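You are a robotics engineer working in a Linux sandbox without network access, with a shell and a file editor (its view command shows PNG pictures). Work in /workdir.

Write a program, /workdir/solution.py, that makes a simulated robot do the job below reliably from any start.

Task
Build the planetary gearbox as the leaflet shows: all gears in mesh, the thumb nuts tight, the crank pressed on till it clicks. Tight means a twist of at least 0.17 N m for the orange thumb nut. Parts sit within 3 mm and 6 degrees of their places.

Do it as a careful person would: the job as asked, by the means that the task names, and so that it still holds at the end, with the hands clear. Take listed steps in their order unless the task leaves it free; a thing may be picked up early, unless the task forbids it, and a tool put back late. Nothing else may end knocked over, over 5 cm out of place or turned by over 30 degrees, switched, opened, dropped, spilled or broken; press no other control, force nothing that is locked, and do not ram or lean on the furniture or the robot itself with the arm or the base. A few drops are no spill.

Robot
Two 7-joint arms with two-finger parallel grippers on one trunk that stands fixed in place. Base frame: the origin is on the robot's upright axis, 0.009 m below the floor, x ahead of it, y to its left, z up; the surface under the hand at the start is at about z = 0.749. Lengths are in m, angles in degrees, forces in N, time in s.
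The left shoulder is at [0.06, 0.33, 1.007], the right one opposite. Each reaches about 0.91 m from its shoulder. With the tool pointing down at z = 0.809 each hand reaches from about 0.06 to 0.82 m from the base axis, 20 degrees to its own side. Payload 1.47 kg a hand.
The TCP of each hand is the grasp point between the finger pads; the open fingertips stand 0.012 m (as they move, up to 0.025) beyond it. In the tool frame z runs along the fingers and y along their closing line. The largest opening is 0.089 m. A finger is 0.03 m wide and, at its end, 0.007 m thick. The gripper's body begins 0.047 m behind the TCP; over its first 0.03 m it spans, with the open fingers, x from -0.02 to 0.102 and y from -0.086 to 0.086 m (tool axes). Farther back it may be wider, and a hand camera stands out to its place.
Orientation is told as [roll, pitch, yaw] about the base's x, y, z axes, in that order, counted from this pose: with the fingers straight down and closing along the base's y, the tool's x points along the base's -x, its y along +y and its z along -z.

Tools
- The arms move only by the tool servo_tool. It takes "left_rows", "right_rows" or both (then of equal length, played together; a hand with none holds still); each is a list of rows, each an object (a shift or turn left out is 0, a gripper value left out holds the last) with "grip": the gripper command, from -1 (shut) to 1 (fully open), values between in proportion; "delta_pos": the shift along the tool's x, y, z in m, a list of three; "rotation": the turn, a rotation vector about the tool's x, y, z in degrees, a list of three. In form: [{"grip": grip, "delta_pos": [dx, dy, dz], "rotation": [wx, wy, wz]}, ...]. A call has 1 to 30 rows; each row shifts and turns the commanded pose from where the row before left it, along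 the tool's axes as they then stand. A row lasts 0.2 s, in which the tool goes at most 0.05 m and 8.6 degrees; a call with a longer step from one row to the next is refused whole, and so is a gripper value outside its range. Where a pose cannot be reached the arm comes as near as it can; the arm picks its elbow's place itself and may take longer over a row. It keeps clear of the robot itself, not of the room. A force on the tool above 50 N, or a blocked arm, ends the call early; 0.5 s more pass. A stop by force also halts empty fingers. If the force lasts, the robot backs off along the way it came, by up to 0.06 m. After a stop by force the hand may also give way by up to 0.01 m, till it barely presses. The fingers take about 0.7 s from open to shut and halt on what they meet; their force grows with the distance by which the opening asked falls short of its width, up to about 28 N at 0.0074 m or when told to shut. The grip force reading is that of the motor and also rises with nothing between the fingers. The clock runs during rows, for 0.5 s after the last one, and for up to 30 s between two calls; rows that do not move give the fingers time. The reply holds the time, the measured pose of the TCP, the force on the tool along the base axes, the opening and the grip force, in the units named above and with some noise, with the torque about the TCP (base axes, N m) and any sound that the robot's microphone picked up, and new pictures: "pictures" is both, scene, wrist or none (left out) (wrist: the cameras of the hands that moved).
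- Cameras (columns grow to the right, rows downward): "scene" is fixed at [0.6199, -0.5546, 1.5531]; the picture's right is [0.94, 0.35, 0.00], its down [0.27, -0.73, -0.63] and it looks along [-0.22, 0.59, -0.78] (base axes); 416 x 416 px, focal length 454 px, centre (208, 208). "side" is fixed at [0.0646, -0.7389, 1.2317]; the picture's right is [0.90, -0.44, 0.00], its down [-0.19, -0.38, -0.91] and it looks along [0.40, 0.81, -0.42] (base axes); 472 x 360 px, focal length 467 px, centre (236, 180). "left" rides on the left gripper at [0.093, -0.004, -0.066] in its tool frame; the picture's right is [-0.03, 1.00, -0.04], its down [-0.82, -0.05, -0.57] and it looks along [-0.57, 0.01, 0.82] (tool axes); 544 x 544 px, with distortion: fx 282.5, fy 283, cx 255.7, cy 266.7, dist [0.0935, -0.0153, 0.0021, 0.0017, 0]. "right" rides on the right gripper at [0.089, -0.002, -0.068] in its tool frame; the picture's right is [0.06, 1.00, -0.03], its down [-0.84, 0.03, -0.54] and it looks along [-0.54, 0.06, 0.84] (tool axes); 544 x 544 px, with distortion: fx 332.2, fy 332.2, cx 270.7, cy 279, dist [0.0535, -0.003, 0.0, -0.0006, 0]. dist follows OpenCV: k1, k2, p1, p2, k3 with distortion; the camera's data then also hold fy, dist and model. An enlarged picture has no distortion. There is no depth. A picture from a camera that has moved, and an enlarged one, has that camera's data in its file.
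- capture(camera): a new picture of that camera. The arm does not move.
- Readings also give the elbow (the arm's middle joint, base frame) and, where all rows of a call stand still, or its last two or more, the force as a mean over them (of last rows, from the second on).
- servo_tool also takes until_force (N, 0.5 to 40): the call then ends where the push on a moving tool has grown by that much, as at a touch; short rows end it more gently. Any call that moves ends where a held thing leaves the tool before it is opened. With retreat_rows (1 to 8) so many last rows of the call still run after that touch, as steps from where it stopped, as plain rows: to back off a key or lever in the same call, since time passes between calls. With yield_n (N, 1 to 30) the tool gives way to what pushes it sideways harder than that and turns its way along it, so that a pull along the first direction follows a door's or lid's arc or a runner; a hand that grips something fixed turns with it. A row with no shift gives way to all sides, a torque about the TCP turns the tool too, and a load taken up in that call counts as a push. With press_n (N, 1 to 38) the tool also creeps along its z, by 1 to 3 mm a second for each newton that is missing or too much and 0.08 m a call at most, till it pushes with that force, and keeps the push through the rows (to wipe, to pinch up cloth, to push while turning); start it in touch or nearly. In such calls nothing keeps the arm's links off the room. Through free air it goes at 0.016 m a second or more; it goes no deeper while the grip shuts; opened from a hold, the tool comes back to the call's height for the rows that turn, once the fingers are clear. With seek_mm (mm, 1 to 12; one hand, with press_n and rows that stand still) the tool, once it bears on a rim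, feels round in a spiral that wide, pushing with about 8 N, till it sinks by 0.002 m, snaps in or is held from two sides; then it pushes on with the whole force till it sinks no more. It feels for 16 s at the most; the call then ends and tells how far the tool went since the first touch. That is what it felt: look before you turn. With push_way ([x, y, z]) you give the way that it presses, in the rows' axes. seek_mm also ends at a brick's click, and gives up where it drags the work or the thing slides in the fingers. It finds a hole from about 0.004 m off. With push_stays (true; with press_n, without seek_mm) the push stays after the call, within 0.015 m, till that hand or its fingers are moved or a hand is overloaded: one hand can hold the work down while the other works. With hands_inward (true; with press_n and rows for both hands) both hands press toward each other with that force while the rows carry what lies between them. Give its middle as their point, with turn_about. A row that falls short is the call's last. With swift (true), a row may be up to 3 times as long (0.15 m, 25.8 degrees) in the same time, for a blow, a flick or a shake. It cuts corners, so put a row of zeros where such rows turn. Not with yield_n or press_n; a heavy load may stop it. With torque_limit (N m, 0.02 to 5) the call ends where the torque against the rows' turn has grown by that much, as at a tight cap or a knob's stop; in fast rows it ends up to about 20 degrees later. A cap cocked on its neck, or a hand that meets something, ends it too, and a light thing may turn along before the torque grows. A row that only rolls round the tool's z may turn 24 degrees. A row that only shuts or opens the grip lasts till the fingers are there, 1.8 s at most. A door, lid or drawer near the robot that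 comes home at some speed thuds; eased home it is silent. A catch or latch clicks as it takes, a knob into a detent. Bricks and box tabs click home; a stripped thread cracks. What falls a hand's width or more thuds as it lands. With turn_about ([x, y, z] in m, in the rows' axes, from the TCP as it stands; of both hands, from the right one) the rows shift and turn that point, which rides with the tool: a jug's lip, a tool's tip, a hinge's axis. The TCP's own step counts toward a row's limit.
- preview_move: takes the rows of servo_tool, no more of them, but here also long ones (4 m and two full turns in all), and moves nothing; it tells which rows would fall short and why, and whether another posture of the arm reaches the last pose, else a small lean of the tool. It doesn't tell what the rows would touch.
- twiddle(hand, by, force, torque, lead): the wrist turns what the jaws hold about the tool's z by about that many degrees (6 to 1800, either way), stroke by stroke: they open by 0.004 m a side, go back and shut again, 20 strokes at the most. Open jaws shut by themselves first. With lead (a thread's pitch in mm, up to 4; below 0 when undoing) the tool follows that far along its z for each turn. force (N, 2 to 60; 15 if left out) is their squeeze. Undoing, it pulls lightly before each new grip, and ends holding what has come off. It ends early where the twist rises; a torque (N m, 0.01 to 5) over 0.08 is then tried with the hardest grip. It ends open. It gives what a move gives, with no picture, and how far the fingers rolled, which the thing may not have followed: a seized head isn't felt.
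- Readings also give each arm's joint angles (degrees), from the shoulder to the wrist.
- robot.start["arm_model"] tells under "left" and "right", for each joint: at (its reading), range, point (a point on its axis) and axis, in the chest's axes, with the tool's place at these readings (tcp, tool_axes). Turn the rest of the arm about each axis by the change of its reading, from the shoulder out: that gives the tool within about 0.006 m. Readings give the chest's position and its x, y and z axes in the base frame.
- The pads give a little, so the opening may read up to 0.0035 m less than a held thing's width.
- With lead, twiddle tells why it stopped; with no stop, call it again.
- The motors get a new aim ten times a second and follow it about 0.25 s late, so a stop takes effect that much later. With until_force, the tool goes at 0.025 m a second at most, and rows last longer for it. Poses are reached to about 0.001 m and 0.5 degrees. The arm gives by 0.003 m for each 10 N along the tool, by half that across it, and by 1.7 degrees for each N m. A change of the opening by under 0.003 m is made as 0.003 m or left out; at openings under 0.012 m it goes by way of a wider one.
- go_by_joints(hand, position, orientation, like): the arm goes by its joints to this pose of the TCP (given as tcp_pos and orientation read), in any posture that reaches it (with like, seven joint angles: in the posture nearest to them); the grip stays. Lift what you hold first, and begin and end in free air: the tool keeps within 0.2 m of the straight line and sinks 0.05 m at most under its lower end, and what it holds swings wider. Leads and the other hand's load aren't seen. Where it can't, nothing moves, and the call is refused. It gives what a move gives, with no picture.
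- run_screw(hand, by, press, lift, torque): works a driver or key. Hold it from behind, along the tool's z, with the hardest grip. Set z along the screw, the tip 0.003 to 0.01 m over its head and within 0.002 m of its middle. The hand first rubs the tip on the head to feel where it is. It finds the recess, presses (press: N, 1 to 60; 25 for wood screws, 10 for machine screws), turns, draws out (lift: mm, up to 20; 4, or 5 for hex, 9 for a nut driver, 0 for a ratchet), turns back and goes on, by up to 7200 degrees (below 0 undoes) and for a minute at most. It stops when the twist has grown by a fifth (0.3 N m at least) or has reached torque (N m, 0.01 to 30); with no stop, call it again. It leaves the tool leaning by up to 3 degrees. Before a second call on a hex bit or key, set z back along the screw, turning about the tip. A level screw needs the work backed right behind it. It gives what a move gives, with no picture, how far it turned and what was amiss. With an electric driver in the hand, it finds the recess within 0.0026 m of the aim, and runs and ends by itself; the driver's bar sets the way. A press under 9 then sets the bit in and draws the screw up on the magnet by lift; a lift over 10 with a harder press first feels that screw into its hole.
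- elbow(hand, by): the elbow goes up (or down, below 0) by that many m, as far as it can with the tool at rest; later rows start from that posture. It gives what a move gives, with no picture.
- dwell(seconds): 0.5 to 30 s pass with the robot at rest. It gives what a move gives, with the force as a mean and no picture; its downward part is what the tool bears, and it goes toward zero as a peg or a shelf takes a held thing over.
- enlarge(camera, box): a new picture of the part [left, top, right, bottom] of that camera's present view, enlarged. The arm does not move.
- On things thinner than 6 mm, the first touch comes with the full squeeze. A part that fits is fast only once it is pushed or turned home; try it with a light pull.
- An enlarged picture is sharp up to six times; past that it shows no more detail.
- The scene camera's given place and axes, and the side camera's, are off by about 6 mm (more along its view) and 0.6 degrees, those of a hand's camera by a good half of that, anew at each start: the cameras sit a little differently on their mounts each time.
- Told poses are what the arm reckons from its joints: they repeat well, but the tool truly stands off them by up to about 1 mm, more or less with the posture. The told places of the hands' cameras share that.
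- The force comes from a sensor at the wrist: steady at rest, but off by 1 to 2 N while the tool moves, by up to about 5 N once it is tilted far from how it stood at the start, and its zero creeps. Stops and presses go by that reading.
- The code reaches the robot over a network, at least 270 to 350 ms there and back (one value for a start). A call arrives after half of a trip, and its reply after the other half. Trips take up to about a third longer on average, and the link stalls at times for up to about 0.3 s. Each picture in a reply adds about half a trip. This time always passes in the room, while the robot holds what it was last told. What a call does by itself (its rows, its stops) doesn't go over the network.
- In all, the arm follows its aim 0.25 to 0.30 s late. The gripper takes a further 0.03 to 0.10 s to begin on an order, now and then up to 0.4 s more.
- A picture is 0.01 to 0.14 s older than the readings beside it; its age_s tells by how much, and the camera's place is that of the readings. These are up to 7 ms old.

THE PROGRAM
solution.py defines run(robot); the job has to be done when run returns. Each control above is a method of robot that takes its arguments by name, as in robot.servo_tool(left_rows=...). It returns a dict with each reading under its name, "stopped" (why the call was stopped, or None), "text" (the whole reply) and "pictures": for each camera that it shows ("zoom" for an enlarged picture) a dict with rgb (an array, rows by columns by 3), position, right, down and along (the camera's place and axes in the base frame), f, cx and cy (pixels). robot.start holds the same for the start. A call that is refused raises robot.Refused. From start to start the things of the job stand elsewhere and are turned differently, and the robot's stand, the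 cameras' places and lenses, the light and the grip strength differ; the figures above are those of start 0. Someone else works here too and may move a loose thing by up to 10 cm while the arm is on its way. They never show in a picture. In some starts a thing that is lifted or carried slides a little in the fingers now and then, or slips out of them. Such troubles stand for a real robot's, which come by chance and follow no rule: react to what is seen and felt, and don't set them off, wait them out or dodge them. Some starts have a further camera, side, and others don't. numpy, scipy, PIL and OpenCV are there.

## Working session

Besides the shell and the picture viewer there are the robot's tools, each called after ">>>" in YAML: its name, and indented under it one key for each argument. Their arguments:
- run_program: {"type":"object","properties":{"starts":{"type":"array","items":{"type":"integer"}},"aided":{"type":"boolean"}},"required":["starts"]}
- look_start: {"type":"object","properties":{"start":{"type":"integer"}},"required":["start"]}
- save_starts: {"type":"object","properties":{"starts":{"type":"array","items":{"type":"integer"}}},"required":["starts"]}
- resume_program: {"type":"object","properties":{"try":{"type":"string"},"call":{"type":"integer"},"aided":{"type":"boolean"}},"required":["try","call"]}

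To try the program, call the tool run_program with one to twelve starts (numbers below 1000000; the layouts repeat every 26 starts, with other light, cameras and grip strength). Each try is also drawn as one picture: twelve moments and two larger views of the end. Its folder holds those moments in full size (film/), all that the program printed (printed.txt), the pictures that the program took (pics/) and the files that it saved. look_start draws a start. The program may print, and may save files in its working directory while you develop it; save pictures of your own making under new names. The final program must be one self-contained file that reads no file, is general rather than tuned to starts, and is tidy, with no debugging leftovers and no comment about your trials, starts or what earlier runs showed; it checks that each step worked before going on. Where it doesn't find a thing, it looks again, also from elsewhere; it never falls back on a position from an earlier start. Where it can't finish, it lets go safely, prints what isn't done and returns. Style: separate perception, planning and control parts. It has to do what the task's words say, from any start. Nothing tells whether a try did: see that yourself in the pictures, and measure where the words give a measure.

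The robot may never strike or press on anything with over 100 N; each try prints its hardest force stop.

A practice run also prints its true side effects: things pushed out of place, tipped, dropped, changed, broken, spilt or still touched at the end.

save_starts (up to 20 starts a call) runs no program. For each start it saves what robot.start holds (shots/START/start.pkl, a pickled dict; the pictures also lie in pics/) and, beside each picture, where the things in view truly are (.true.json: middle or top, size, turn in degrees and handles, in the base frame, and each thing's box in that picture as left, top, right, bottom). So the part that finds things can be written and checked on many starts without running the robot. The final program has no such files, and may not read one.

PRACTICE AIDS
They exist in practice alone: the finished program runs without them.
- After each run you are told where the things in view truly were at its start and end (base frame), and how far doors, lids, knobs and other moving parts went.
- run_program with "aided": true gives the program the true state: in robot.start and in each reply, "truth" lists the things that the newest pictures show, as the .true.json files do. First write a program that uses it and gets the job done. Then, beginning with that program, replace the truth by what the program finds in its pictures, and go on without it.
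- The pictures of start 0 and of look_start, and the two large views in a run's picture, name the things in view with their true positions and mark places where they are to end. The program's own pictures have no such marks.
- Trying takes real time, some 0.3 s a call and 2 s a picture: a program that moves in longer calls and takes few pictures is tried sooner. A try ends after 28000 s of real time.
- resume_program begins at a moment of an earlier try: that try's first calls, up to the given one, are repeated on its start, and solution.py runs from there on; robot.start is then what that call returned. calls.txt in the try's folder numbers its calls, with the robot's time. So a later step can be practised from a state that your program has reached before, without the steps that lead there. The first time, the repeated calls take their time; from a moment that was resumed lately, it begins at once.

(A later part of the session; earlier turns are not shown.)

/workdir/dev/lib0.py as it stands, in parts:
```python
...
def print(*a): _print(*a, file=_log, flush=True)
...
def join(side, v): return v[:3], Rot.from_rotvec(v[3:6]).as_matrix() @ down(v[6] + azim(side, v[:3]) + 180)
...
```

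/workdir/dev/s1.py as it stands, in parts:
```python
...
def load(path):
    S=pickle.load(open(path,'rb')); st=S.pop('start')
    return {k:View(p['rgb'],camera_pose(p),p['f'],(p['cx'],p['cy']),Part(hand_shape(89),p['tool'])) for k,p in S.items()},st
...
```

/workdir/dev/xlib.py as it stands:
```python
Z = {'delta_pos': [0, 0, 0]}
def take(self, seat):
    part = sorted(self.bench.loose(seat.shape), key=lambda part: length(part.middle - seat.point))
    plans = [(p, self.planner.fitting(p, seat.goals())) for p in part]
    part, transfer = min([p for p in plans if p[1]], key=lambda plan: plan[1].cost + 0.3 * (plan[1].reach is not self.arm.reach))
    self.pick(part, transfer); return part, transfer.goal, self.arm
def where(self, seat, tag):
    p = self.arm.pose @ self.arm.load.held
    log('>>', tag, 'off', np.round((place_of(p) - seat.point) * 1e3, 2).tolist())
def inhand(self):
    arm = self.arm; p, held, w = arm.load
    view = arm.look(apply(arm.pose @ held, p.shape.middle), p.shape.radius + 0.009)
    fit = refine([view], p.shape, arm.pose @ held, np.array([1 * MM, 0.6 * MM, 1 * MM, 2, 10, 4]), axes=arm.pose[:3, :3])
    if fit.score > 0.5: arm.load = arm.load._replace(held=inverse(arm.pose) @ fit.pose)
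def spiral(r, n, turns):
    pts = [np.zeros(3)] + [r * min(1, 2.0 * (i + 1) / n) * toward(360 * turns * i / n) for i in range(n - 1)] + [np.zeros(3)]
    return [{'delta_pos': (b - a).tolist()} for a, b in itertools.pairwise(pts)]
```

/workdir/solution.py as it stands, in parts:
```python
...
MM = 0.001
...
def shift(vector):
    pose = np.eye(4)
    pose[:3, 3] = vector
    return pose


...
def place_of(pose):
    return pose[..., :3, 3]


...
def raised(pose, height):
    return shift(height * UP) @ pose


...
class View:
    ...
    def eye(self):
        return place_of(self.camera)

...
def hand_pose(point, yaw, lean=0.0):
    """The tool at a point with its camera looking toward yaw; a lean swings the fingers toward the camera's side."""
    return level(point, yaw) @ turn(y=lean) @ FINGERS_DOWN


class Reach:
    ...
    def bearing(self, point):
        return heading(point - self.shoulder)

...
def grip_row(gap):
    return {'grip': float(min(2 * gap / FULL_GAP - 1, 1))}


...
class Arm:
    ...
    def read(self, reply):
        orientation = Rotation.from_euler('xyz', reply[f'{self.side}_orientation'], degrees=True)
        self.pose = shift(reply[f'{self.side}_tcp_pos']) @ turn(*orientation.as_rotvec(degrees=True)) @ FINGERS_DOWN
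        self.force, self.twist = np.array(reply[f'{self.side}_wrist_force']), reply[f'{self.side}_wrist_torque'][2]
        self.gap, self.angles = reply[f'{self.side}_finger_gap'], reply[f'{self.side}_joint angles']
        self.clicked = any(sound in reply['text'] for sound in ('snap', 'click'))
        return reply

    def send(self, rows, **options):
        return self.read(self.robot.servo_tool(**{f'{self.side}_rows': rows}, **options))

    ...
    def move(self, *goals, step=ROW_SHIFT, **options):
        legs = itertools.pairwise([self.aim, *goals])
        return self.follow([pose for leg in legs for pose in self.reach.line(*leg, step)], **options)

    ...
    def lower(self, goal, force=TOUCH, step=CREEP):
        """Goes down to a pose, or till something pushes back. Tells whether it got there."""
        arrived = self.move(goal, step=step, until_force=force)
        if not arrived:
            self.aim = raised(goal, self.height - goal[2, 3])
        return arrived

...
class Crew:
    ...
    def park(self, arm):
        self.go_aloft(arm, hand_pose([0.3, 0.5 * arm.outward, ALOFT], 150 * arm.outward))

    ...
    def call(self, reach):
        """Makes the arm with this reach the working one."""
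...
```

```bash
cd /workdir && cat src/60_plan.py
```

```text
# ----------------------------------------------------------------------------------------------------------------
# Planning: grasps, places to set things down, viewpoints and routes
# ----------------------------------------------------------------------------------------------------------------

Grasp = namedtuple('Grasp', 'tool width cost')  # tool is the hand's pose in the frame of the part
Transfer = namedtuple('Transfer', 'cost reach grasp opening goal')

STRAIGHT, LEANING, FOR_RIGHTING = (0,), (0, 15, 25, 35, 45, -15), (-10, -17, -25)
WIDEST_LEAN = 57


def grasps_over(floor, posed, hold, leans, thorough):
    """The ways to shut the jaws on a hold with their closing line level and their tips just at a floor.
    posed is the part's pose above the plane from which the floor is counted."""
    contacts = apply(posed, [np.r_[hold.at, z] * MM for z in np.linspace(hold.low, hold.high, 8)])
    tip, lines = fingertip(hold.width * MM), np.array(hold.lines) @ posed[:3, :3].T
    off_centre = thorough or tilt_of(posed) > 1
    for yaw, lean in itertools.product(heading(lines[np.abs(lines[:, 2]) < 0.135]) - 90, leans):
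        axes, found = hand_pose(0, yaw, lean), []
        for slide in range(-16, 17, 4 if thorough else 2) if lean or off_centre else (0,):
            point = contacts.mean(axis=0) + slide * MM * toward(yaw)
            point[2] = floor + 15 * MM * abs(axes[2, 0])
            tool = placed(axes, point - tip * axes[:3, 2])
            local = apply(inverse(tool), contacts)
            bite = np.minimum(15 * MM - np.abs(local[:, 0]), tip - local[:, 2]).max()
            if bite > 2.5 * MM:
                cost = hold.drawback + 4 * MM / bite + abs(lean) / 50
                found.append(Grasp(inverse(posed) @ tool, hold.width * MM, cost))
        yield from sorted(found, key=lambda grasp: grasp.cost)[:None if off_centre else 1]


def grasps(part, leans, to_fit=False, thorough=False):
    """The ways to take a part: square to it unless it is much tilted, and square to the bench unless it is level.
    The pads go as low as they may; a thorough list also has the grasps that are shallow or off their middle."""
    tilt, on_floor = tilt_of(part.pose), shift(-np.r_[part.middle[:2], part.bottom]) @ part.pose
    for hold, short in itertools.product(HOLDS[part.shape], (0, 2.5, 6, 10, 15, 20) if thorough else (0,)):
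        if tilt < 50 and not (to_fit and hold.drawback):
            yield from grasps_over((hold.low + short) * MM, np.eye(4), hold, leans, thorough)
        if tilt > 8 and not to_fit:
            yield from grasps_over((1.6 + short) * MM, on_floor, hold, leans, thorough)


def poised(shape, attitude, grasp):
    """The pose over the origin in which to let go of a part that is turned and held so, as low as the fingers
    allow; and how far the part then falls."""
    foot = apply(attitude, shape.corners)[:, 2].min()
    fingers = apply(attitude @ grasp.tool, box_corners(hand_boxes(grasp.width)))[:, 2].min() - 1 * MM
    return shift(-np.r_[apply(attitude, shape.middle)[:2], min(foot, fingers)]) @ attitude, max(foot - fingers, 0.0)


def facing(tool, mount, point, distance, slant):
    """The tool moved so that its camera has a point at this distance, and at this angle toward the fingers."""
    return shift(point - apply(tool, place_of(mount) + distance * turn(y=-slant)[:3, 2])) @ tool


def lean_of(tool):
    return np.degrees(np.arctan2(tool[2, 0], -tool[2, 2]))


class Planner:
    def __init__(self, bench, reaches):
        self.bench, self.reaches = bench, reaches
        self.failures = []

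    def wariness(self, reach, tool):
        """The cost of a pose for being like one in which something went wrong."""
        return sum(max(0.0, 1 - length(turn_of(inverse(pose) @ tool)) / 50)
                   for failed, pose in self.failures
                   if failed is reach and length((place_of(pose) - place_of(tool))[:2]) < 0.03)

    def obstacles(self, but=None):
        """Points on everything that stands on the bench, and the room to be left round each if that can be done."""
        parts = np.vstack([np.empty((0, 3))] + [part.cloud for part in self.bench.parts if part is not but])
        return np.vstack([parts, self.bench.clutter]), np.r_[np.zeros(len(parts)), [12 * MM] * len(self.bench.clutter)]

    def clearance(self, reach, tool, boxes, obstacles):
        """How far the hand's boxes and the forearm keep from the obstacles and the bench; fingers may skim it."""
        points, room = obstacles
        slack = np.where(boxes[:, 1, 2] > -0.005, 0, 3 * MM)
        middles, halves = boxes.mean(axis=1), np.ptp(boxes, axis=1) / 2
        undersides = apply(tool, middles)[:, 2] - halves @ np.abs(tool[2, :3]) - slack
        gaps = [0.03 * (undersides.min() > self.bench.table), undersides[slack > 0].min() - self.bench.table]
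        close = (np.abs(points[:, :2] - tool[:2, 3]).max(axis=1) < 0.22) & (points[:, 2] > undersides.min() - 0.04)
        local, heights, local_room = apply(inverse(tool), points[close]), points[close, 2], room[close]
        for middle, half, underside, margin in zip(middles, halves, undersides, slack):
            tall = heights > underside - 0.04
            spare = length(np.maximum(np.abs(local[tall] - middle) - half, 0)) - local_room[tall]
            gaps.append(np.maximum(spare, (spare + 0.7 * local_room[tall]) / 3).min(initial=1) - margin)
        joints = (*reach.joints(tool), apply(tool, [0, 0, -0.2]))
        lowest = min(joint[2] for joint in joints) - reach.GIRTH
        tall = points[points[:, 2] > lowest - 0.03]
        gaps += [distance_to_segment(tall, *link).min(initial=1) - reach.GIRTH for link in itertools.pairwise(joints)]
        return min(*gaps, lowest - self.bench.table)

    def crowding(self, reach, tool, gap, obstacles):
        clearance = self.clearance(reach, tool, hand_boxes(gap), obstacles)
        return (3 * MM / clearance) ** 2 if clearance > 1 * MM else np.inf

    def picks(self, part, options):
        """The workable ways to pick a part up, as transfers without a goal, the cheapest first."""
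        obstacles, found = self.obstacles(but=part), []
        own = part.cloud, np.zeros(len(part.shape.cloud))
        for grasp, reach in itertools.product(options, self.reaches):
            tool = part.pose @ grasp.tool
            cost = grasp.cost + reach.strain(tool)
            if cost < np.inf and self.clearance(reach, tool, hand_boxes(grasp.width + 6 * MM), own) > 1 * MM:
                for spare, penalty in ((14 * MM, 0.0), (7 * MM, 0.4)):
                    crowding = self.crowding(reach, tool, grasp.width + spare, obstacles)
                    total = cost + crowding + penalty + self.wariness(reach, tool)
                    found.append(Transfer(total, reach, grasp, grasp.width + spare, None))
                    if crowding < 0.4:
                        break
        return sorted((pick for pick in found if pick.cost < np.inf), key=lambda pick: pick.cost)

    def cheapest(self, part, transfers):
        """The best of the transfers, counting what it takes to put the part at the goal; None if none will do."""
        obstacles, known, best = self.obstacles(but=part), {}, None
        for transfer in sorted(transfers, key=lambda transfer: transfer.cost):
            if best and transfer.cost >= best.cost:
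                break
            reach, tool, gap = transfer.reach, transfer.goal @ transfer.grasp.tool, transfer.grasp.width + LETTING_GO
            key = reach, gap, (tool.round(4) + 0.0).tobytes()
            if key not in known:
                known[key] = reach.strain(tool)
                if known[key] < np.inf:
                    known[key] += self.crowding(reach, tool, gap, obstacles) + self.wariness(reach, tool)
            if transfer.cost + known[key] < (best.cost if best else np.inf):
                best = transfer._replace(cost=transfer.cost + known[key])
        return best

    def fitting(self, part, goals):
        """The transfer that takes a part straight to one of the goals."""
        picks = self.picks(part, grasps(part, STRAIGHT, to_fit=True)) if part.upright else []
        return self.cheapest(part, [
            pick._replace(goal=goal, cost=pick.cost + abs(wrap(yaw_of(goal) - yaw_of(part.pose))) / 1000)
            for pick, goal in itertools.product(picks, goals)])

    def free_spots(self, part, destination):
        """Free places from which an arm can take a part on to its destination, each with a cost."""
        low, high, table = BENCH_LOW, BENCH_HIGH, self.bench.table
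        grid = np.mgrid[low[0]:high[0]:0.01, low[1]:high[1]:0.01].reshape(2, -1).T
        room = cKDTree(self.obstacles(but=part)[0][:, :2]).query(grid)[0] - part.shape.radius
        usable = (self.bench.margin(grid) > min(part.shape.radius, 0.04)) & (room > 8 * MM)
        spots = np.c_[grid, np.full(len(grid), table), 0.015 / room][usable]
        for spot in thinned(spots[np.argsort(spots[:, 3])], [0.06, 0.06, 1, np.inf]):
            onward = min(reach.ease(spot[:3]) + reach.ease(destination) for reach in self.reaches)
            if onward < np.inf:
                yield spot[:3], spot[3] + 2 * onward + length(spot[:3] - part.middle)

    def relay(self, part, destination):
        """The transfer that sets a part down where it is handier: upright if it is nearly so, else as it lies."""
        attitude = turn(z=yaw_of(part.pose)) if tilt_of(part.pose) < 50 else part.pose
        picks = self.picks(part, grasps(part, LEANING)) or self.picks(part, grasps(part, LEANING, thorough=True))
        spots, transfers = list(self.free_spots(part, destination)), []
        for pick in [pick for reach in self.reaches for pick in [pick for pick in picks if pick.reach is reach][:4]]:
            rest, fall = poised(part.shape, attitude, pick.grasp)
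            for (spot, cost), yaw in itertools.product(spots, range(-150, 181, 30)):
                goal = level(spot, yaw) @ rest
                cost += abs(yaw) / 500 + fall / (3 * MM) + 1 - goal[:3, 2] @ toward(pick.reach.bearing(spot))
                transfers.append(pick._replace(goal=goal, cost=pick.cost + cost))
        return self.cheapest(part, transfers)

    def righting(self, part, destination):
        """The transfer that turns a lying part so nearly upright that it settles on its foot, or one that is upside
        down on to its side."""
        spots, transfers = list(self.free_spots(part, destination)), []
        crosswise = [grasp for grasp in grasps(part, FOR_RIGHTING) if abs(grasp.tool[2, 1]) < 0.5]
        picks = {(pick.reach, pick.grasp.tool.tobytes()): pick for pick in reversed(self.picks(part, crosswise))}
        for pick in picks.values():
            axis = pick.grasp.tool[2, :3]
            short = np.degrees(np.arctan2(axis[0], -axis[2])) % 360 - WIDEST_LEAN
            tool = hand_pose(0, 180, WIDEST_LEAN + min(short, 0))
            rest, fall = poised(part.shape, tool @ inverse(pick.grasp.tool), pick.grasp)
            if short < 102 and fall < 8 * MM:
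                transfers += [pick._replace(goal=level(spot, pick.reach.bearing(spot) + aside) @ rest,
                                            cost=pick.cost + cost + max(short, 0) / 20 + fall / (3 * MM))
                              for (spot, cost), aside in itertools.product(spots, (0, -12, 12))]
        return self.cheapest(part, transfers)

    def handier(self, part, destination):
        lies_free = not part.upright and not self.bench.is_astray(part)
        return (lies_free and self.righting(part, destination)) or self.relay(part, destination)

    def awkwardness(self, base_pose):
        """The strain of working over the studs of a base that stands so."""
        studs = apply(base_pose, [np.r_[polar(STUD_CIRCLE, angle), STUD_TOP + 30] * MM for angle in THIRDS])
        return sum(min(reach.ease(stud) for reach in self.reaches) for stud in studs)

    def nearer_base(self):
        """Where the base should stand for the arms to reach all its studs, if that isn't where it is; and the parts
        that are in its way."""
        base, options = self.bench.base, []
        if self.awkwardness(base.pose) < 0.5:
            return None, []
        clouds = {part: part.cloud[:, :2] for part in self.bench.near(base.middle, 0.2, base)}
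        for distance, angle in itertools.product((0.01, 0.02, 0.03, 0.04, 0.06, 0.08), range(100, 261, 20)):
            point = place_of(base.pose) + distance * toward(angle)
            if length((self.bench.clutter - point)[:, :2]).min(initial=1) > BASE.footprint + 0.02:
                blocking = [part for part, cloud in clouds.items()
                            if length(cloud - point[:2]).min() < BASE.footprint + 0.012]
                for yaw in (0, -20, 20):
                    goal = level(point, yaw_of(base.pose) + yaw)
                    effort = (distance / 0.07) ** 2 + abs(yaw) / 200 + len(blocking) / 4 + 2 * (distance > 0.045)
                    options.append((self.awkwardness(goal) + effort, goal, blocking))
        return min([(self.awkwardness(base.pose), None, []), *options], key=lambda option: option[0])[1:]

    def swing_room(self, reach, tool, gap, part):
        """How far the hand can roll round a part, back and onward from a pose, in steps of the part's period."""
        obstacles, twist = self.obstacles(but=part), reach.coordinates(tool)[6]

        def is_free(angle):
            pose = tool @ turn(z=angle)
            return abs(twist - angle) < 150 and self.clearance(reach, pose, hand_boxes(gap), obstacles) > 2 * MM

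        return [max(itertools.takewhile(is_free, np.arange(1, 11) * way * part.shape.period), key=abs, default=0)
                for way in (-1, 1)]

    def viewpoints(self, reach, mount, point, radius, like, boxes, but=None):
        """Poses from which the hand's camera looks steeply down on a ball, those nearest to a given pose first."""
        obstacles, found = self.obstacles(but), []
        for extra, lean, yaw in itertools.product((0, 0.05, 0.12), (0, 20, 40), range(-160, 181, 20)):
            distance = max(0.17, 2.4 * radius) + extra
            slant = np.degrees(np.arcsin(radius / distance)) + 4
            tool = hand_pose(0, heading(like[:3, 1]) - 90 + yaw, lean)
            tool = facing(tool, mount, point, distance, slant)
            cost = reach.strain(tool) / 2 + abs(yaw) / 120 + abs(lean - lean_of(like)) / 30 + extra * 8
            if cost < np.inf:
                found.append((cost + self.wariness(reach, tool), tool))
        return (tool for _, tool in sorted(found, key=lambda pair: pair[0])
                if self.clearance(reach, tool, boxes, obstacles) > 15 * MM)

    def round_trip(self, reach, mount, point, boxes):
        """Poses that show the camera a point from all sides and in all parts of its picture."""
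        obstacles = self.obstacles()
        for twist, lean, slant, distance in ((-130, 0, 28, 0.21), (-65, 0, 14, 0.19), (0, 25, 35, 0.21),
                                             (0, 0, 25, 0.3), (0, -20, 22, 0.2), (65, 0, 42, 0.24),
                                             (130, 0, 14, 0.19), (130, 0, 40, 0.23)):
            tool = facing(hand_pose(0, reach.bearing(point) + 180 + twist, lean), mount, point, distance, slant)
            if reach.strain(tool) < np.inf and self.clearance(reach, tool, boxes, obstacles) > 12 * MM:
                yield tool

    def route(self, reach, start, goal, boxes, but=None):
        """The corners of the lowest way up, across and down that keeps clear of everything."""
        obstacles = self.obstacles(but)
        for height in self.bench.table + np.array([0.07, 0.1, 0.13, 0.16, 0.2, 0.25, 0.31, 0.38]):
            first, last = (raised(pose, max(0.0, height - pose[2, 3])) for pose in (start, goal))
            if all(self.clearance(reach, pose, boxes, obstacles) > 12 * MM
                   for pose in (first, *reach.line(first, last, 0.02))):
                break
        return [pose for pose, then in ((first, start), (last, goal)) if pose[2, 3] > then[2, 3] + 1 * MM] + [goal]
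```

```bash
cd /workdir && python3 - <<'E'
import json,glob,numpy as np
g=glob.glob('shots/16/**/*.true.json',recursive=True); print(g); d=json.load(open(g[0])); print(str(d)[:500])
E
```

```text
['shots/16/pics/000_side.true.json', 'shots/16/pics/000_scene.true.json', 'shots/16/pics/000_right.true.json', 'shots/16/pics/000_left.true.json']
{'time_s': 0.0, 'things': [{'name': 'gearbox base', 'centre': [0.758, 0.135, 0.773], 'size': [0.168, 0.168, 0.075], 'yaw': -94.0, 'tilt': 0, 'foot_top_z': [0.735, 0.81], 'box': [214, 173, 276, 220]}, {'name': 'red bearing', 'centre': [0.64, 0.189, 0.739], 'size': [0.022, 0.022, 0.007], 'yaw': 122.0, 'tilt': 0, 'foot_top_z': [0.735, 0.742], 'box': [194, 204, 202, 210]}, {'name': 'red bearing', 'centre': [0.598, 0.051, 0.739], 'size': [0.022, 0.022, 0.007], 'yaw': 74.0, 'tilt': 0, 'foot_top_z': [0
```

```bash
cd /workdir && python3 - <<'E'
import json,glob,numpy as np
for s in range(100):
    things={}
    for g in glob.glob('shots/%d/**/*.true.json'%s,recursive=True):
        for t in json.load(open(g))['things']: things[t['name']+str(t.get('centre'))]=t
    out=[]
    for t in things.values():
        p=np.array(t['centre'])
        dist=min(np.hypot(p[0]-.06,p[1]-.33),np.hypot(p[0]-.06,p[1]+.33))
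        if dist>0.80 and any(k in t['name'] for k in ('gear','bearing','nut','spacer','crank','bridge','carrier')): out.append('%s %s d%.3f t%s'%(t['name'],np.round(p,3),dist,t['tilt']))
    if out: print(s,s%26,out)
E
```

```text
7 7 ['planet gear [0.865 0.292 0.761] d0.806 t0']
10 10 ['red bearing [0.821 0.025 0.737] d0.820 t0', 'white spacer [ 0.859 -0.177  0.742] d0.814 t0']
12 12 ['planet gear [0.858 0.176 0.76 ] d0.813 t0']
13 13 ['planet gear [ 0.89 -0.19  0.75] d0.842 t0']
16 16 ['red bearing [0.941 0.118 0.739] d0.906 t0', 'red bearing [0.925 0.031 0.739] d0.915 t0', 'planet carrier [0.929 0.264 0.745] d0.872 t0', 'planet gear [0.907 0.499 0.748] d0.864 t0', 'planet gear [1.04  0.418 0.748] d0.984 t0', 'white spacer [0.881 0.43  0.744] d0.827 t0']
20 20 ['planet gear [0.881 0.232 0.757] d0.827 t0']
33 7 ['red bearing [0.848 0.143 0.745] d0.810 t0', 'planet carrier [0.884 0.225 0.751] d0.831 t0', 'planet gear [0.911 0.339 0.754] d0.851 t0', 'planet gear [1.063 0.257 0.754] d1.006 t0', 'sun gear [0.963 0.069 0.769] d0.940 t0']
36 10 ['red bearing [0.821 0.025 0.745] d0.820 t0', 'white spacer [ 0.859 -0.177  0.751] d0.814 t0']
39 13 ['planet gear [ 0.89  -0.19   0.749] d0.842 t0']
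42 16 ['red bearing [0.941 0.118 0.747] d0.906 t0', 'red bearing [0.925 0.031 0.747] d0.915 t0', 'planet carrier [0.929 0.264 0.753] d0.872 t0', 'planet gear [0.907 0.499 0.756] d0.864 t0', 'planet gear [1.04  0.418 0.756] d0.984 t0', 'white spacer [0.881 0.43  0.752] d0.827 t0']
46 20 ['planet gear [0.881 0.232 0.758] d0.827 t0']
59 7 ['planet gear [0.866 0.292 0.756] d0.807 t0']
62 10 ['red bearing [0.821 0.025 0.746] d0.820 t0', 'white spacer [ 0.859 -0.177  0.752] d0.814 t0']
64 12 ['planet gear [0.858 0.176 0.762] d0.813 t0']
65 13 ['planet gear [ 0.89  -0.19   0.748] d0.842 t0']
68 16 ['red bearing [0.941 0.118 0.744] d0.906 t0', 'red bearing [0.925 0.031 0.744] d0.915 t0', 'planet carrier [0.929 0.264 0.75 ] d0.872 t0', 'planet gear [0.907 0.499 0.753] d0.864 t0', 'planet gear [1.04  0.418 0.753] d0.984 t0', 'white spacer [0.881 0.43  0.749] d0.827 t0']
72 20 ['planet gear [0.881 0.232 0.745] d0.827 t0']
85 7 ['planet gear [0.866 0.292 0.761] d0.807 t0']
88 10 ['red bearing [0.821 0.025 0.738] d0.820 t0', 'white spacer [ 0.859 -0.177  0.743] d0.814 t0']
90 12 ['planet gear [0.858 0.176 0.758] d0.813 t0']
94 16 ['red bearing [0.941 0.118 0.741] d0.906 t0', 'red bearing [0.925 0.031 0.741] d0.915 t0', 'planet carrier [0.929 0.264 0.747] d0.872 t0', 'planet gear [0.907 0.499 0.75 ] d0.864 t0', 'planet gear [1.04  0.418 0.75 ] d0.984 t0', 'white spacer [0.881 0.43  0.747] d0.827 t0']
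98 20 ['planet gear [0.881 0.232 0.756] d0.827 t0']
```

```bash
cd /workdir && python3 - <<'E'
import cv2,numpy as np
ims=[cv2.resize(cv2.imread('shots/%d/pics/000_scene.png'%s),(620,620),interpolation=cv2.INTER_CUBIC) for s in (16,33)]
cv2.imwrite('v/a.png',np.hstack(ims))
E
```

```text
(no output)
```

View /workdir/v/a.png

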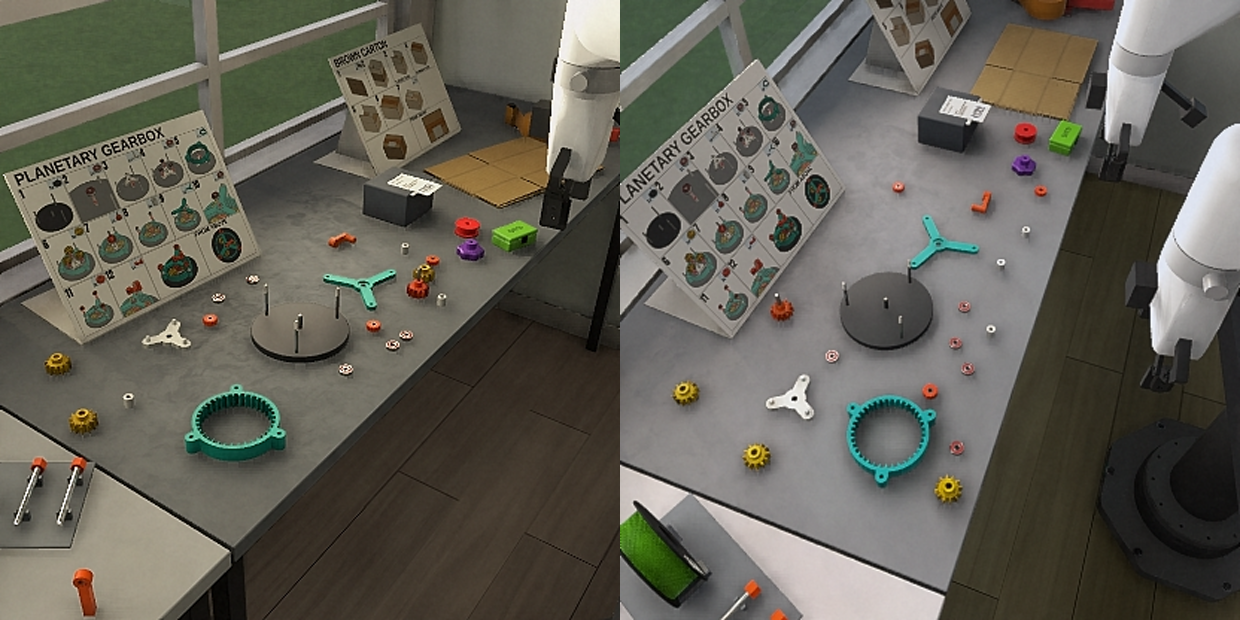

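```bash
cd /workdir && python3 - <<'E'
import pickle,numpy as np
for s in (0,7,13,16,42,33):
    d=pickle.load(open('shots/%d/start.pkl'%s,'rb'))
    print(s,d['chest position'],d['chest axes'],d['arm_model']['left']['point'][0],d['left_tcp_pos'],d['right_tcp_pos'])
m=d['arm_model']['left']
for k,v in m.items(): print(k,np.round(v,3).tolist())
E
ls runs | grep -E "start(16|33|42)$"; cat src/40_survey.py | sed -n 120,264p
```

```text
0 [0.0, 0.0001, 1.0071] [[1.0, 0.0001, 0.0], [-0.0001, 1.0, 0.0], [0.0, 0.0, 1.0]] [0.06, 0.33, 0.0] [0.3634, 0.146, 1.1063] [0.3719, -0.1234, 1.0926]
7 [0.0, 0.0001, 1.007] [[1.0, 0.0, 0.0], [0.0, 1.0, 0.0], [0.0, 0.0, 1.0]] [0.06, 0.33, 0.0] [0.4691, 0.2551, 1.0041] [0.4411, -0.1399, 1.0655]
13 [0.0002, -0.0, 1.0071] [[1.0, 0.0, 0.0], [0.0, 1.0, 0.0], [0.0, 0.0, 1.0]] [0.06, 0.33, 0.0] [0.3509, 0.1742, 1.0984] [0.3615, -0.1503, 1.0821]
16 [-0.0, -0.0001, 1.0069] [[1.0, -0.0005, 0.0], [0.0005, 1.0, 0.0], [0.0, 0.0, 1.0]] [0.06, 0.33, 0.0] [0.3564, 0.1629, 1.0915] [0.426, -0.1819, 1.0558]
42 [0.0001, 0.0003, 1.0071] [[1.0, -0.0005, 0.0], [0.0005, 1.0, 0.0], [0.0, 0.0, 1.0]] [0.06, 0.33, 0.0] [0.4317, 0.2487, 1.0537] [0.4325, -0.1654, 1.0635]
33 [-0.0, 0.0, 1.0071] [[1.0, -0.0003, 0.0], [0.0003, 1.0, 0.0], [0.0, 0.0, 1.0]] [0.06, 0.33, 0.0] [0.3995, 0.2335, 1.0455] [0.4475, -0.1177, 1.032]
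at [48.11, -27.93, -25.83, 127.55, -11.93, 78.24, -152.55]
range [[-175.0, 175.0], [-116.0, 118.0], [-175.0, 175.0], [-3.0, 181.0], [-175.0, 175.0], [-95.0, 178.0], [-175.0, 175.0]]
point [[0.06, 0.33, 0.0], [0.06, 0.33, 0.0], [-0.032, 0.432, 0.259], [0.013, 0.416, 0.281], [0.332, 0.269, 0.285], [0.332, 0.269, 0.285], [0.399, 0.234, 0.188]]
axis [[0.0, 0.0, -1.0], [0.744, 0.668, 0.0], [0.313, -0.349, -0.884], [0.413, 0.888, -0.204], [-0.869, 0.451, 0.204], [0.461, 0.888, -0.002], [0.001, 0.001, 1.0]]
004_start16
012_start16
            options.append((fit.score - tilt_of(fit.pose) / 2000 - afloat / (25 * MM), shape, fit))
    return max(options, key=lambda option: option[0])[1:]


def likely_places(views, shape, known, base):
    """Points over the base at which all views show a shape's tint where no known part accounts for it."""
    grid = np.mgrid[-0.11:0.11:2 * MM, -0.11:0.11:2 * MM, 2 * MM:0.11:2 * MM].reshape(3, -1).T
    grid, votes = place_of(base.pose) + grid[length(grid[:, :2]) < 0.11], 0.0
    for view in views:
        strength, explained = tint_strength(view.rgb, shape.tint), 0
        for part in sorted(known, key=lambda part: part.bottom):
            explained = np.where(cover(view, [part]), part.shape.tint == shape.tint, explained)
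        fresh = strength > np.median(strength[cover(view, [base]) > 0]) + 2 * CONTRAST[shape.tint]
        fresh &= (cv2.dilate(np.uint8(explained), np.ones((7, 7))) == 0) & ~hand_mask(view)
        density = cv2.GaussianBlur(np.float32(fresh), (0, 0), 0.5 * shape.radius / view.pixel_size(base.middle))
        columns, rows = np.clip(view.project(grid).round().astype(int), 0, view.size - 1).T
        votes = votes + np.sqrt(density[rows, columns])
    for _ in range(3):
        best = grid[votes.argmax()]
        yield best
        votes[length(grid - best) < min(1.5 * shape.radius, 0.025)] = 0


def fit_freely(views, shape, guesses, others):
    """The best fit to all views of a shape that may lie any way, starting from the guesses that suit each view."""
    spread, fits = np.array([0.02, 0.02, 0.02, 30, 30, 30]), []
    for view in views:
        for rough in search(view, shape, guesses, 0.3 * shape.radius + 3 * MM, others)[:4]:
            fits.append(refine(views, shape, rough.pose, spread, others=others, radius=4 * MM))
    fits.sort(key=lambda fit: -fit.score)
    return max((refine(views, shape, fit.pose, spread, others=others) for fit in fits[:3]), key=lambda fit: fit.score)


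def calibrate(views, points):
    """The camera's error on its mount, and the true place of one point that each view has measured."""
    seen = np.array([view.local(point) for view, point in zip(views, points)])

    def misses(values):
        error = shift(values[:3] * MM) @ turn(*values[3:6])
        off = np.array([apply(inverse(view.camera @ error), values[6:] * MM) for view in views]) - seen
        in_depth = unit(seen) * (off * unit(seen)).sum(axis=1)[:, None]
        return np.r_[(off - 0.85 * in_depth).ravel() / (0.15 * MM), values[:3] / 5, values[3:6] / 0.5]

    values = least_squares(misses, np.r_[np.zeros(6), np.mean(points, axis=0) / MM]).x
    values = least_squares(misses, values, loss='soft_l1').x
    return shift(values[:3] * MM) @ turn(*values[3:6]), values[6:] * MM, np.std(misses(values))


class Bench:
    """What is known of the bench: its height, the things of the kit, and points on everything else."""

    def __init__(self):
        self.table = None
        self.parts = []
        self.built = []
        self.clutter = np.empty((0, 3))
        self.extent = None
        self.last_seen = []

    @property
    def base(self):
        return self.all(BASE)[0]

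    @property
    def landmark(self):
        """The part that shows best how the gearbox stands."""
        return (self.fitted(BRIDGE) + self.fitted(RING) + [self.base])[0]

    def all(self, shape):
        return [part for part in self.parts if part.shape is shape]

    def fitted(self, shape):
        return [part for part in self.built if part.shape is shape]

    def loose(self, shape=None):
        return [part for part in self.parts if not part.host and part.shape is not BASE and shape in (None, part.shape)]

    def missing(self):
        return [shape for shape, count in KIT.items() if len(self.all(shape)) < count]

    def near(self, point, radius, but=None):
        return [part for part in self.parts
                if part is not but and length((part.middle - point)[:2]) < radius + part.shape.radius]

    def left_over(self):
        counts = {shape: count - len(self.fitted(shape)) for shape, count in KIT.items() if shape is not BASE}
        return ', '.join(f'{count} x {shape.name}' for shape, count in counts.items() if count)

    def is_astray(self, part):
        """Whether a loose part lies on the gearbox or leans on it."""
        return part is not self.base and length((part.cloud - self.base.middle)[:, :2]).min() < BASE.footprint - 2 * MM

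    def margin(self, points):
        """How far points lie inside the area over which the kit was laid out."""
        return -(points[..., :2] @ self.extent[:, :2].T + self.extent[:, 2]).max(axis=-1)

    def is_screened(self, eye, point):
        """Whether the clutter stands at a point or between it and the eye."""
        return distance_to_segment(self.clutter, eye, point).min(initial=1) < 12 * MM

    def add(self, part):
        """Takes note of a part unless another is known in its place. Tells whether it is new."""
        if any(length(other.middle - part.middle) < 0.8 * min(part.shape.height, 15 * MM)
               for other in self.parts if other.shape.tint == part.shape.tint):
            return False
        self.parts.append(part)
        return True

    def lose(self, part, point):
        """Takes note that a part has to be looked for. The base can't go far and is measured anew anyway."""
        if part is not self.base:
            self.parts.remove(part)
            self.last_seen.append(np.r_[point[:2], self.table])

    def settle(self, part, seat):
        """Takes note that a part is built in. It sits on its pin, so its place tells where its host now stands."""
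        self.put(seat.host, shift((place_of(part.pose) - seat.point) * [1, 1, 0]) @ seat.host.pose)
        part.pose, part.host = level(seat.point, yaw_of(part.pose)), seat.host
        self.built.append(part)

    def put(self, part, pose):
        """Gives a part a new pose, and with it all that rides on it."""
        for rider in self.parts:
            if rider.host is part:
                self.put(rider, pose @ inverse(part.pose) @ rider.pose)
        part.pose = pose

    def set_table(self, height):
        for part in self.parts:
            part.pose = raised(part.pose, height - self.table)
        self.table = height

    def take_stock(self, points):
        """Keeps the points that belong to no part as clutter, and the area over which the parts lie as safe ground."""
        clouds = np.vstack([part.cloud for part in self.parts])
        self.extent = ConvexHull(clouds[:, :2]).equations
        points = points[points[:, 2] > self.table + 15 * MM]
        points = points[cKDTree(clouds * [1, 1, 0.5]).query(points * [1, 1, 0.5])[0] > 22 * MM]
        crowd = cKDTree(points)
        tops = thinned(points, 10 * MM)
        tops = tops[crowd.query_ball_point(tops, 12 * MM, return_length=True) > 25]
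        columns = np.vstack([tops - depth * UP for depth in np.arange(0, 0.35, 0.02)])
        self.clutter = thinned(columns[columns[:, 2] > self.table], 15 * MM)

Traceback (most recent call last):
  File "<stdin>", line 6, in <module>
numpy._core._exceptions._UFuncOutputCastingError: Cannot cast ufunc 'multiply' output from dtype('float64') to dtype('bool') with casting rule 'same_kind'
```

```bash
cd /workdir && W=170 dev/L 043_26 375 400 "." ; cat src/20_models.py | sed -n 60,175p
```

```text
376 r 3 [397.4 32.5 149.6] [-0.1 0. -163.3] F [0.5 -0.1 0.2] g22.7
377 fit [375, 377] sun gear (430.7 39.4 24.0 y16.9 t0.2) d [0.2 -0.1 0.2] dy0.3 s0.83
377 fit [375, 377] sun gear (430.7 39.4 24.0 y16.9 t0.2) d [1.2 0.2 2.2] dy0.3 s0.83
377 fit [375, 377] sun gear (430.7 39.4 24.0 y16.9 t0.2) d [-0.5 0.2 -1.8] dy0.3 s0.83
377 SEATED sun gear [0.4 -0.2 -0.] t0.2
378 CHECKPOINT 378 seat 10 wall 786
378 PLACE seat:spacer[500.1 54.2 38.2] None
378 FETCH seat:spacer[500.1 54.2 38.2]
378 PICK spacer(630.5 -175.3 0.0 y-1.1 t0.0) T(R c0.9 open29 goal(500.1 54.2 38.2 y12.0 t0.0)) (630.5 -175.3 0.0 y-1.1 t0.0)
378 FIND_PART spacer(630.5 -175.3 0.0 y-1.1 t0.0) (630.5 -175.3 33.2 y-1.1 t0.0)
379 r 7 [578.4 -171.2 112.] [0. 0. 179.2] F [0.5 0.1 0.1] g22.7
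380 fit spacer (630.9 -175.2 0.0 y0.6 t0.0) d [0.4 0.1 0.] dy0.0 s0.90
381 r 1 [578.5 -171.9 112.3] [0.1 0.1 179.2] F [0.5 -0.4 0.3] g28.8
382 r 3 [630.9 -175.7 57.9] [0.2 0. 179.2] F [0.6 -0.3 0.] g28.8
383 r 5 uf4 [630.6 -175.7 33.3] [0.1 0.1 179.2] F [0.1 -0.1 0.] g28.8
384 r 1 [630.6 -175.6 33.3] [0.1 0.1 178.7] F [0.4 0. 0.4] g14.7
384 FIND_LOAD [0. 0. 0. 0.3 0.3 4.]
385 fit spacer (631.1 -175.1 0.1 y-2.3 t0.5) d [0.1 0.6 0.1] dy0.0 s0.91
385 INSERT seat:spacer[500.1 54.2 38.2] 12.0373
386 r 10 [500.3 54.7 137.8] [0.1 -0.4 -168.2] F [-0.2 -0.2 0.2] g14.7
386 FIND_LOAD
387 fit spacer (500.4 54.6 104.6 y11.6 t0.4) d [0.2 -0.3 -0.1] dy0.0 s0.96
387 FIND_GEARBOX
388 fit ring gear (431.1 40.3 14.5 y12.0 t0.0) d [0.4 0.9 0.] dy-0.0 s0.94
388 FIND_PIN seat:spacer[500.6 55.1 38.2]
389 fit stud (499.9 54.6 61.0 y-0.0 t0.0) d [-0.6 -0.5 0.] dy-0.0 s0.91
389 fit stud (499.9 54.6 61.0 y-0.0 t0.0) d [-0.6 -0.5 0.] dy-0.0 s0.91
389 fit stud (499.9 54.6 61.0 y-0.0 t0.0) d [-0.6 -0.5 0.] dy-0.0 s0.91
390 r 7 uf5 [501. 53.7 112.] [-0.2 -0.8 -167.8] F [0.3 -0.4 0.2] g14.7
391 r 29 uf2.2 [501.3 54.4 106.6] [-0.2 -0.8 -167.8] F [0.6 0. 0.5] g14.7 @7: TOUCH
392 r 29 uf2.2 [501.1 54.5 106.4] [-0.2 -0.8 -167.8] F [0.4 0.2 0.5] g14.7 @3: TOUCH
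392 SUNK 35.0
393 r 1 [501.4 53.9 109.1] [-0.2 -0.8 -167.8] F [0.4 0.1 0.] g14.7
393 FIND_LOAD
394 fit spacer (500.7 54.7 75.9 y12.2 t0.3) d [-0.2 0.4 0.] dy-0.0 s0.95
395 r 2 uf5 [501.4 54.1 109.1] [-0.2 -0.8 -167.8] F [0.2 0.1 0.] g14.7
396 r 29 uf2.2 [501.2 54.3 106.2] [-0.2 -0.8 -167.8] F [-0.2 0. 0.3] g14.7 @5: TOUCH
397 r 29 uf2.2 [501.2 54.4 106.2] [-0.2 -0.8 -167.8] F [-0.1 -0.1 0.4] g14.7 @3: TOUCH
397 SUNK 34.9
398 r 1 [501.3 54.4 108.7] [-0.2 -0.8 -167.8] F [0.1 -0.4 -0.1] g14.7
398 FIND_LOAD
399 fit spacer (500.8 55.0 75.4 y12.2 t0.2) d [-0.2 0.3 -0.2] dy-0.0 s0.92
400 r 2 uf5 [499.9 54.1 109.6] [-0.2 -0.8 -167.8] F [0.4 -0.2 0.4] g14.7


def spoke(tint, angle, corners):
    """A solid from (radius, half width, z) corners, mirrored about the ray at this angle."""
    return Solid(tint, [(*(polar(radius, angle) + polar(side * half, angle + 90)), z)
                        for radius, half, z in corners for side in (-1, 1)])


def bar(tint, angle, start, end, half, height):
    return spoke(tint, angle, [(radius, half, z) for radius in (start, end) for z in (0, height)])


def gear_body(tint, foot):
    flank = [(14.6, 1.75), (16.3, 2.1), (18, 1.8), (19.5, 1.1), (20.6, 0.4)]
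    corners = [(radius, half, z) for radius, half in flank for z in (foot + 2, foot + 14)]
    corners += [(radius, half, z) for radius, half in ((14.6, 0.6), (20.6, 0.15)) for z in (foot, foot + 16)]
    return ([turned(tint, [(14.6, foot), (15, foot + 0.4), (15, foot + 15.6), (14.6, foot + 16)])]
            + [spoke(tint, angle, corners) for angle in range(0, 360, 30)])


def base_shape():
    studs = [polar(STUD_CIRCLE, angle) for angle in THIRDS]
    solids = [turned(PLAIN, [(84, 0), (84, 13.4), (83.4, 14)], facets=120),
              turned(PLAIN, [(3.8, 14), (3.8, PIN_TOP - 2), (2.6, PIN_TOP)], facets=24)]
    solids += [turned(PLAIN, [(3, 14), (3, STUD_TOP - 1.7), (2, STUD_TOP)], at, 24) for at in studs]
    return Shape('gearbox base', PLAIN, 120, solids,
                 [Circle(2.6, PIN_TOP)] + [Circle(2, STUD_TOP, at=at) for at in studs])


def bearing_shape():
    circles = [Circle(radius, z, RED, outward, facing)
               for z, facing in ((6.7, 1), (0.3, -1)) for radius, outward in ((9.4, 1), (5.95, -1))]
    return Shape('bearing', RED, 0, [turned(PLAIN, [(10.6, 0), (11, 0.4), (11, 6.6), (10.6, 7)])], circles)


def carrier_shape():
    pins = [polar(PLANET_CIRCLE, angle) for angle in THIRDS]
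    solids = [turned(WHITE, [(18, 0), (18, 9.4)])] + [bar(WHITE, angle, 0, 36, 10, 9.4) for angle in THIRDS]
    solids += [turned(WHITE, [(10, 0), (10, 9.4)], at) for at in pins]
    solids += [turned(WHITE, [(3.8, 9.4), (3.8, 16.9), (2.6, 18.9)], at, 24) for at in pins]
    return Shape('planet carrier', WHITE, 120, solids, [Circle(5.4, 9.4, WHITE, -1), Circle(12, 0, WHITE, -1, -1)])


def ring_shape():
    lugs = [polar(STUD_CIRCLE, angle) for angle in THIRDS]
    wall = [(radius, half, z) for radius, half in ((57.3, 5.1), (62.92, 5.52)) for z in (0, 24)]
    tooth = [(radius, half, z) for radius, half in ((57.4, 2.9), (51.8, 0.5)) for z in (2.8, 21.5)]
    tooth += [(radius, half, z) for radius, half in ((57.4, 1), (51.8, 0.4)) for z in (0, 24)]
    solids = [spoke(TEAL, angle, corners) for angle in range(5, 360, 10) for corners in (wall, tooth)]
    solids += [bar(TEAL, angle, 60, STUD_CIRCLE, 9, 24) for angle in THIRDS]
    solids += [turned(TEAL, [(9, 0), (9, 24)], at) for at in lugs]
    return Shape('ring gear', TEAL, 120, solids, [Circle(3.4, 24, TEAL, -1, at=at) for at in lugs])


def planet_shape():
    return Shape('planet gear', YELLOW, 30, gear_body(YELLOW, 0) + [turned(YELLOW, [(9, 16), (9, 24.6), (8.6, 25)])],
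                 [Circle(5.1, 25), Circle(11.9, 0, facing=-1)])


def sun_shape():
    solids = [turned(RED, [(8, 0), (8, 27.4), (7.6, 27.8)]),
              turned(PLAIN, [(3.8, 27.8), (3.8, 54.2), (2.6, 56.2)], facets=24)]
    return Shape('sun gear', RED, 30, gear_body(RED, 1.8) + solids, [Circle(2.6, 56.2)])


def spacer_shape():
    circles = [Circle(radius, z, PLAIN, 1, facing) for radius, z, facing in
               ((7.25, 18, 1), (4.4, 18, 1), (3.3, 17.1, 1), (7.25, 0, -1), (4.4, 0, -1), (3.3, 0.9, -1))]
    return Shape('spacer', WHITE, 0, [turned(PLAIN, [(7.1, 0), (7.5, 0.4), (7.5, 17.6), (7.1, 18)])], circles)


def bridge_shape():
    ends = [polar(STUD_CIRCLE, angle) for angle in THIRDS]
    solids = [turned(TEAL, [(18, 0), (18, 9.2)])] + [bar(TEAL, angle, 0, STUD_CIRCLE, 9, 9.2) for angle in THIRDS]
    solids += [turned(TEAL, [(9, 0), (9, 9.2)], at) for at in ends]
    return Shape('bridge', TEAL, 120, solids, [Circle(11.2, 9.2)] + [Circle(3.4, 9.2, at=at) for at in ends])


def nut_shape():
    lobe = [(radius - inset, half, z) for radius, half in ((11.3, 3), (12.2, 1.3), (12.5, 0.4))
            for inset, z in ((1, 3), (0, 4), (0, 12), (1, 13))]
    solids = [turned(RED, [(7, 0), (7, 3)]), turned(RED, [(10.7, 3), (11.7, 4), (11.7, 12), (10.7, 13)])]
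    return Shape('thumb nut', RED, 30, solids + [spoke(RED, angle, lobe) for angle in range(0, 360, 30)],
                 [Circle(5.45, 13, RED, -1), Circle(3.1, 0, RED, -1, -1)])


def crank_shape():
    solids = [turned(RED, [(9.6, 0), (10, 0.4), (10, 13.1), (9.2, 14.1)]), bar(RED, 0, 0, 38, 6, 9.1),
              turned(RED, [(7.5, 0), (7.5, 9.1), (6.05, 10.6)], (38, 0)),
              turned(RED, [(6.05, 10.6), (7.3, 27), (6.6, 28.7), (4.5, 30)], (38, 0))]
    return Shape('crank', RED, 360, solids, [Circle(5.1, 0, facing=-1)])


def tip_shape(name, radius, point):
    """The end of a pin."""
    return Shape(name, PLAIN, 0, [turned(PLAIN, [(radius, 0), (radius, 12.1), (point, 14)], facets=24)],
                 [Circle(point, 14)])


PIN, STUD = tip_shape('pin', 3.8, 2.6), tip_shape('stud', 3, 2)
BASE, BEARING, CARRIER, RING, PLANET = base_shape(), bearing_shape(), carrier_shape(), ring_shape(), planet_shape()
SUN, SPACER, BRIDGE, NUT, CRANK = sun_shape(), spacer_shape(), bridge_shape(), nut_shape(), crank_shape()
KIT = {BASE: 1, BEARING: 5, CARRIER: 1, RING: 1, PLANET: 3, SUN: 1, SPACER: 3, BRIDGE: 1, NUT: 3, CRANK: 1}
TWO_FACED = (BEARING, SPACER)

# The turns about its own x by which a part can come to rest.
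RESTS = {PLANET: (90, 142, 180), SUN: (90, 114), SPACER: (90,), NUT: (90, 180), CRANK: (90, -90),
         CARRIER: (180,), BEARING: (90,)}


def both_ways(*headings):
    return [toward(angle + half_turn) for half_turn in (0, 180) for angle in headings]


# Where the jaws can shut on a thing: the middle between them, the directions of their closing line, the width, and
# the span of heights that the pads may touch. A hold with a drawback serves only for moving a part about.
```

```bash
cd /workdir && cat dev/mk.py && cat > dev/exp_track.py <<'E'
def run(robot):
    import pickle
    crew=Crew(robot); rng=np.random.default_rng(1); out=[]
    for arm in crew.arms: crew.park(arm)
    for arm in crew.arms:
        crew.call(arm.reach)
        for k in range(24):
            def spot(z):
                p=np.r_[rng.uniform(.4,.68),rng.uniform(-.05,.25)*arm.outward,z]
                return hand_pose(p,arm.reach.bearing(p)+180+rng.uniform(-110,110))
            a,h=spot(1.0),spot(.99)
            arm.move(a); arm.lower(raised(a,-.03),4,step=5*MM); arm.send([grip_row(.02)])
            rec=dict(side=arm.side,goal=h,bearing=arm.reach.bearing(place_of(h)),mode=k%2,e=[])
            def note(g): rec['e'].append((g,arm.pose.copy(),arm.aim.copy()))
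            arm.move(raised(a,.01),raised(h,.02*(k%3==0)),h); note(h)
            arm.send([{'delta_pos':[0,0,0]}]); note(h)
            f=shift(np.r_[rng.normal(0,.6,2)*MM,-.026])@h
            arm.move(raised(f,.021),f,step=5*MM,until_force=5); note(f)
            c=np.eye(4)
            if k%2: c=shift((place_of(f)-place_of(arm.pose))*[1,1,0])
            arm.move(c@f); note(f)
            for d in (.005,.01,.02):
                arm.lower(c@raised(f,-d)); note(raised(f,-d))
            out.append(rec)
    pickle.dump(out,open('track.pkl','wb'))
E
python3 - <<'E'
import glob
s=''.join(open(f).read() for f in sorted(glob.glob('/workdir/src/*.py')))+'\n\n'+open('/workdir/dev/exp_track.py').read()
open('/workdir/solution.py','w').write(s)
E
```

```text
"""mk.py [final] [stop=N] [from=runs/X:CALL] [exp=file]"""
import sys,glob,pickle,base64,zlib
o=dict(a.split('=') if '=' in a else (a,1) for a in sys.argv[1:])
s=''.join(open(f).read() for f in sorted(glob.glob('/workdir/src/*.py')))
if 'final' not in o:
    st=None
    if 'from' in o:
        d,c=o['from'].split(':'); f=open('/workdir/runs/'+d+'/fits.pkl','rb')
        while True:
            k,i,v=pickle.load(f)
            if k=='state' and i==int(c): st=base64.b64encode(zlib.compress(pickle.dumps(dict(v,calls=i)))).decode(); break
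    s+='\nSTOP = %s\nSTATE = %r\n'%(o.get('stop',99),st)+open('/workdir/dev/hook.py').read()
    if 'exp' in o: s+=open('/workdir/dev/xlib.py').read()+open(o['exp']).read()
compile(s,'solution.py','exec'); open('/workdir/solution.py','w').write(s)
```

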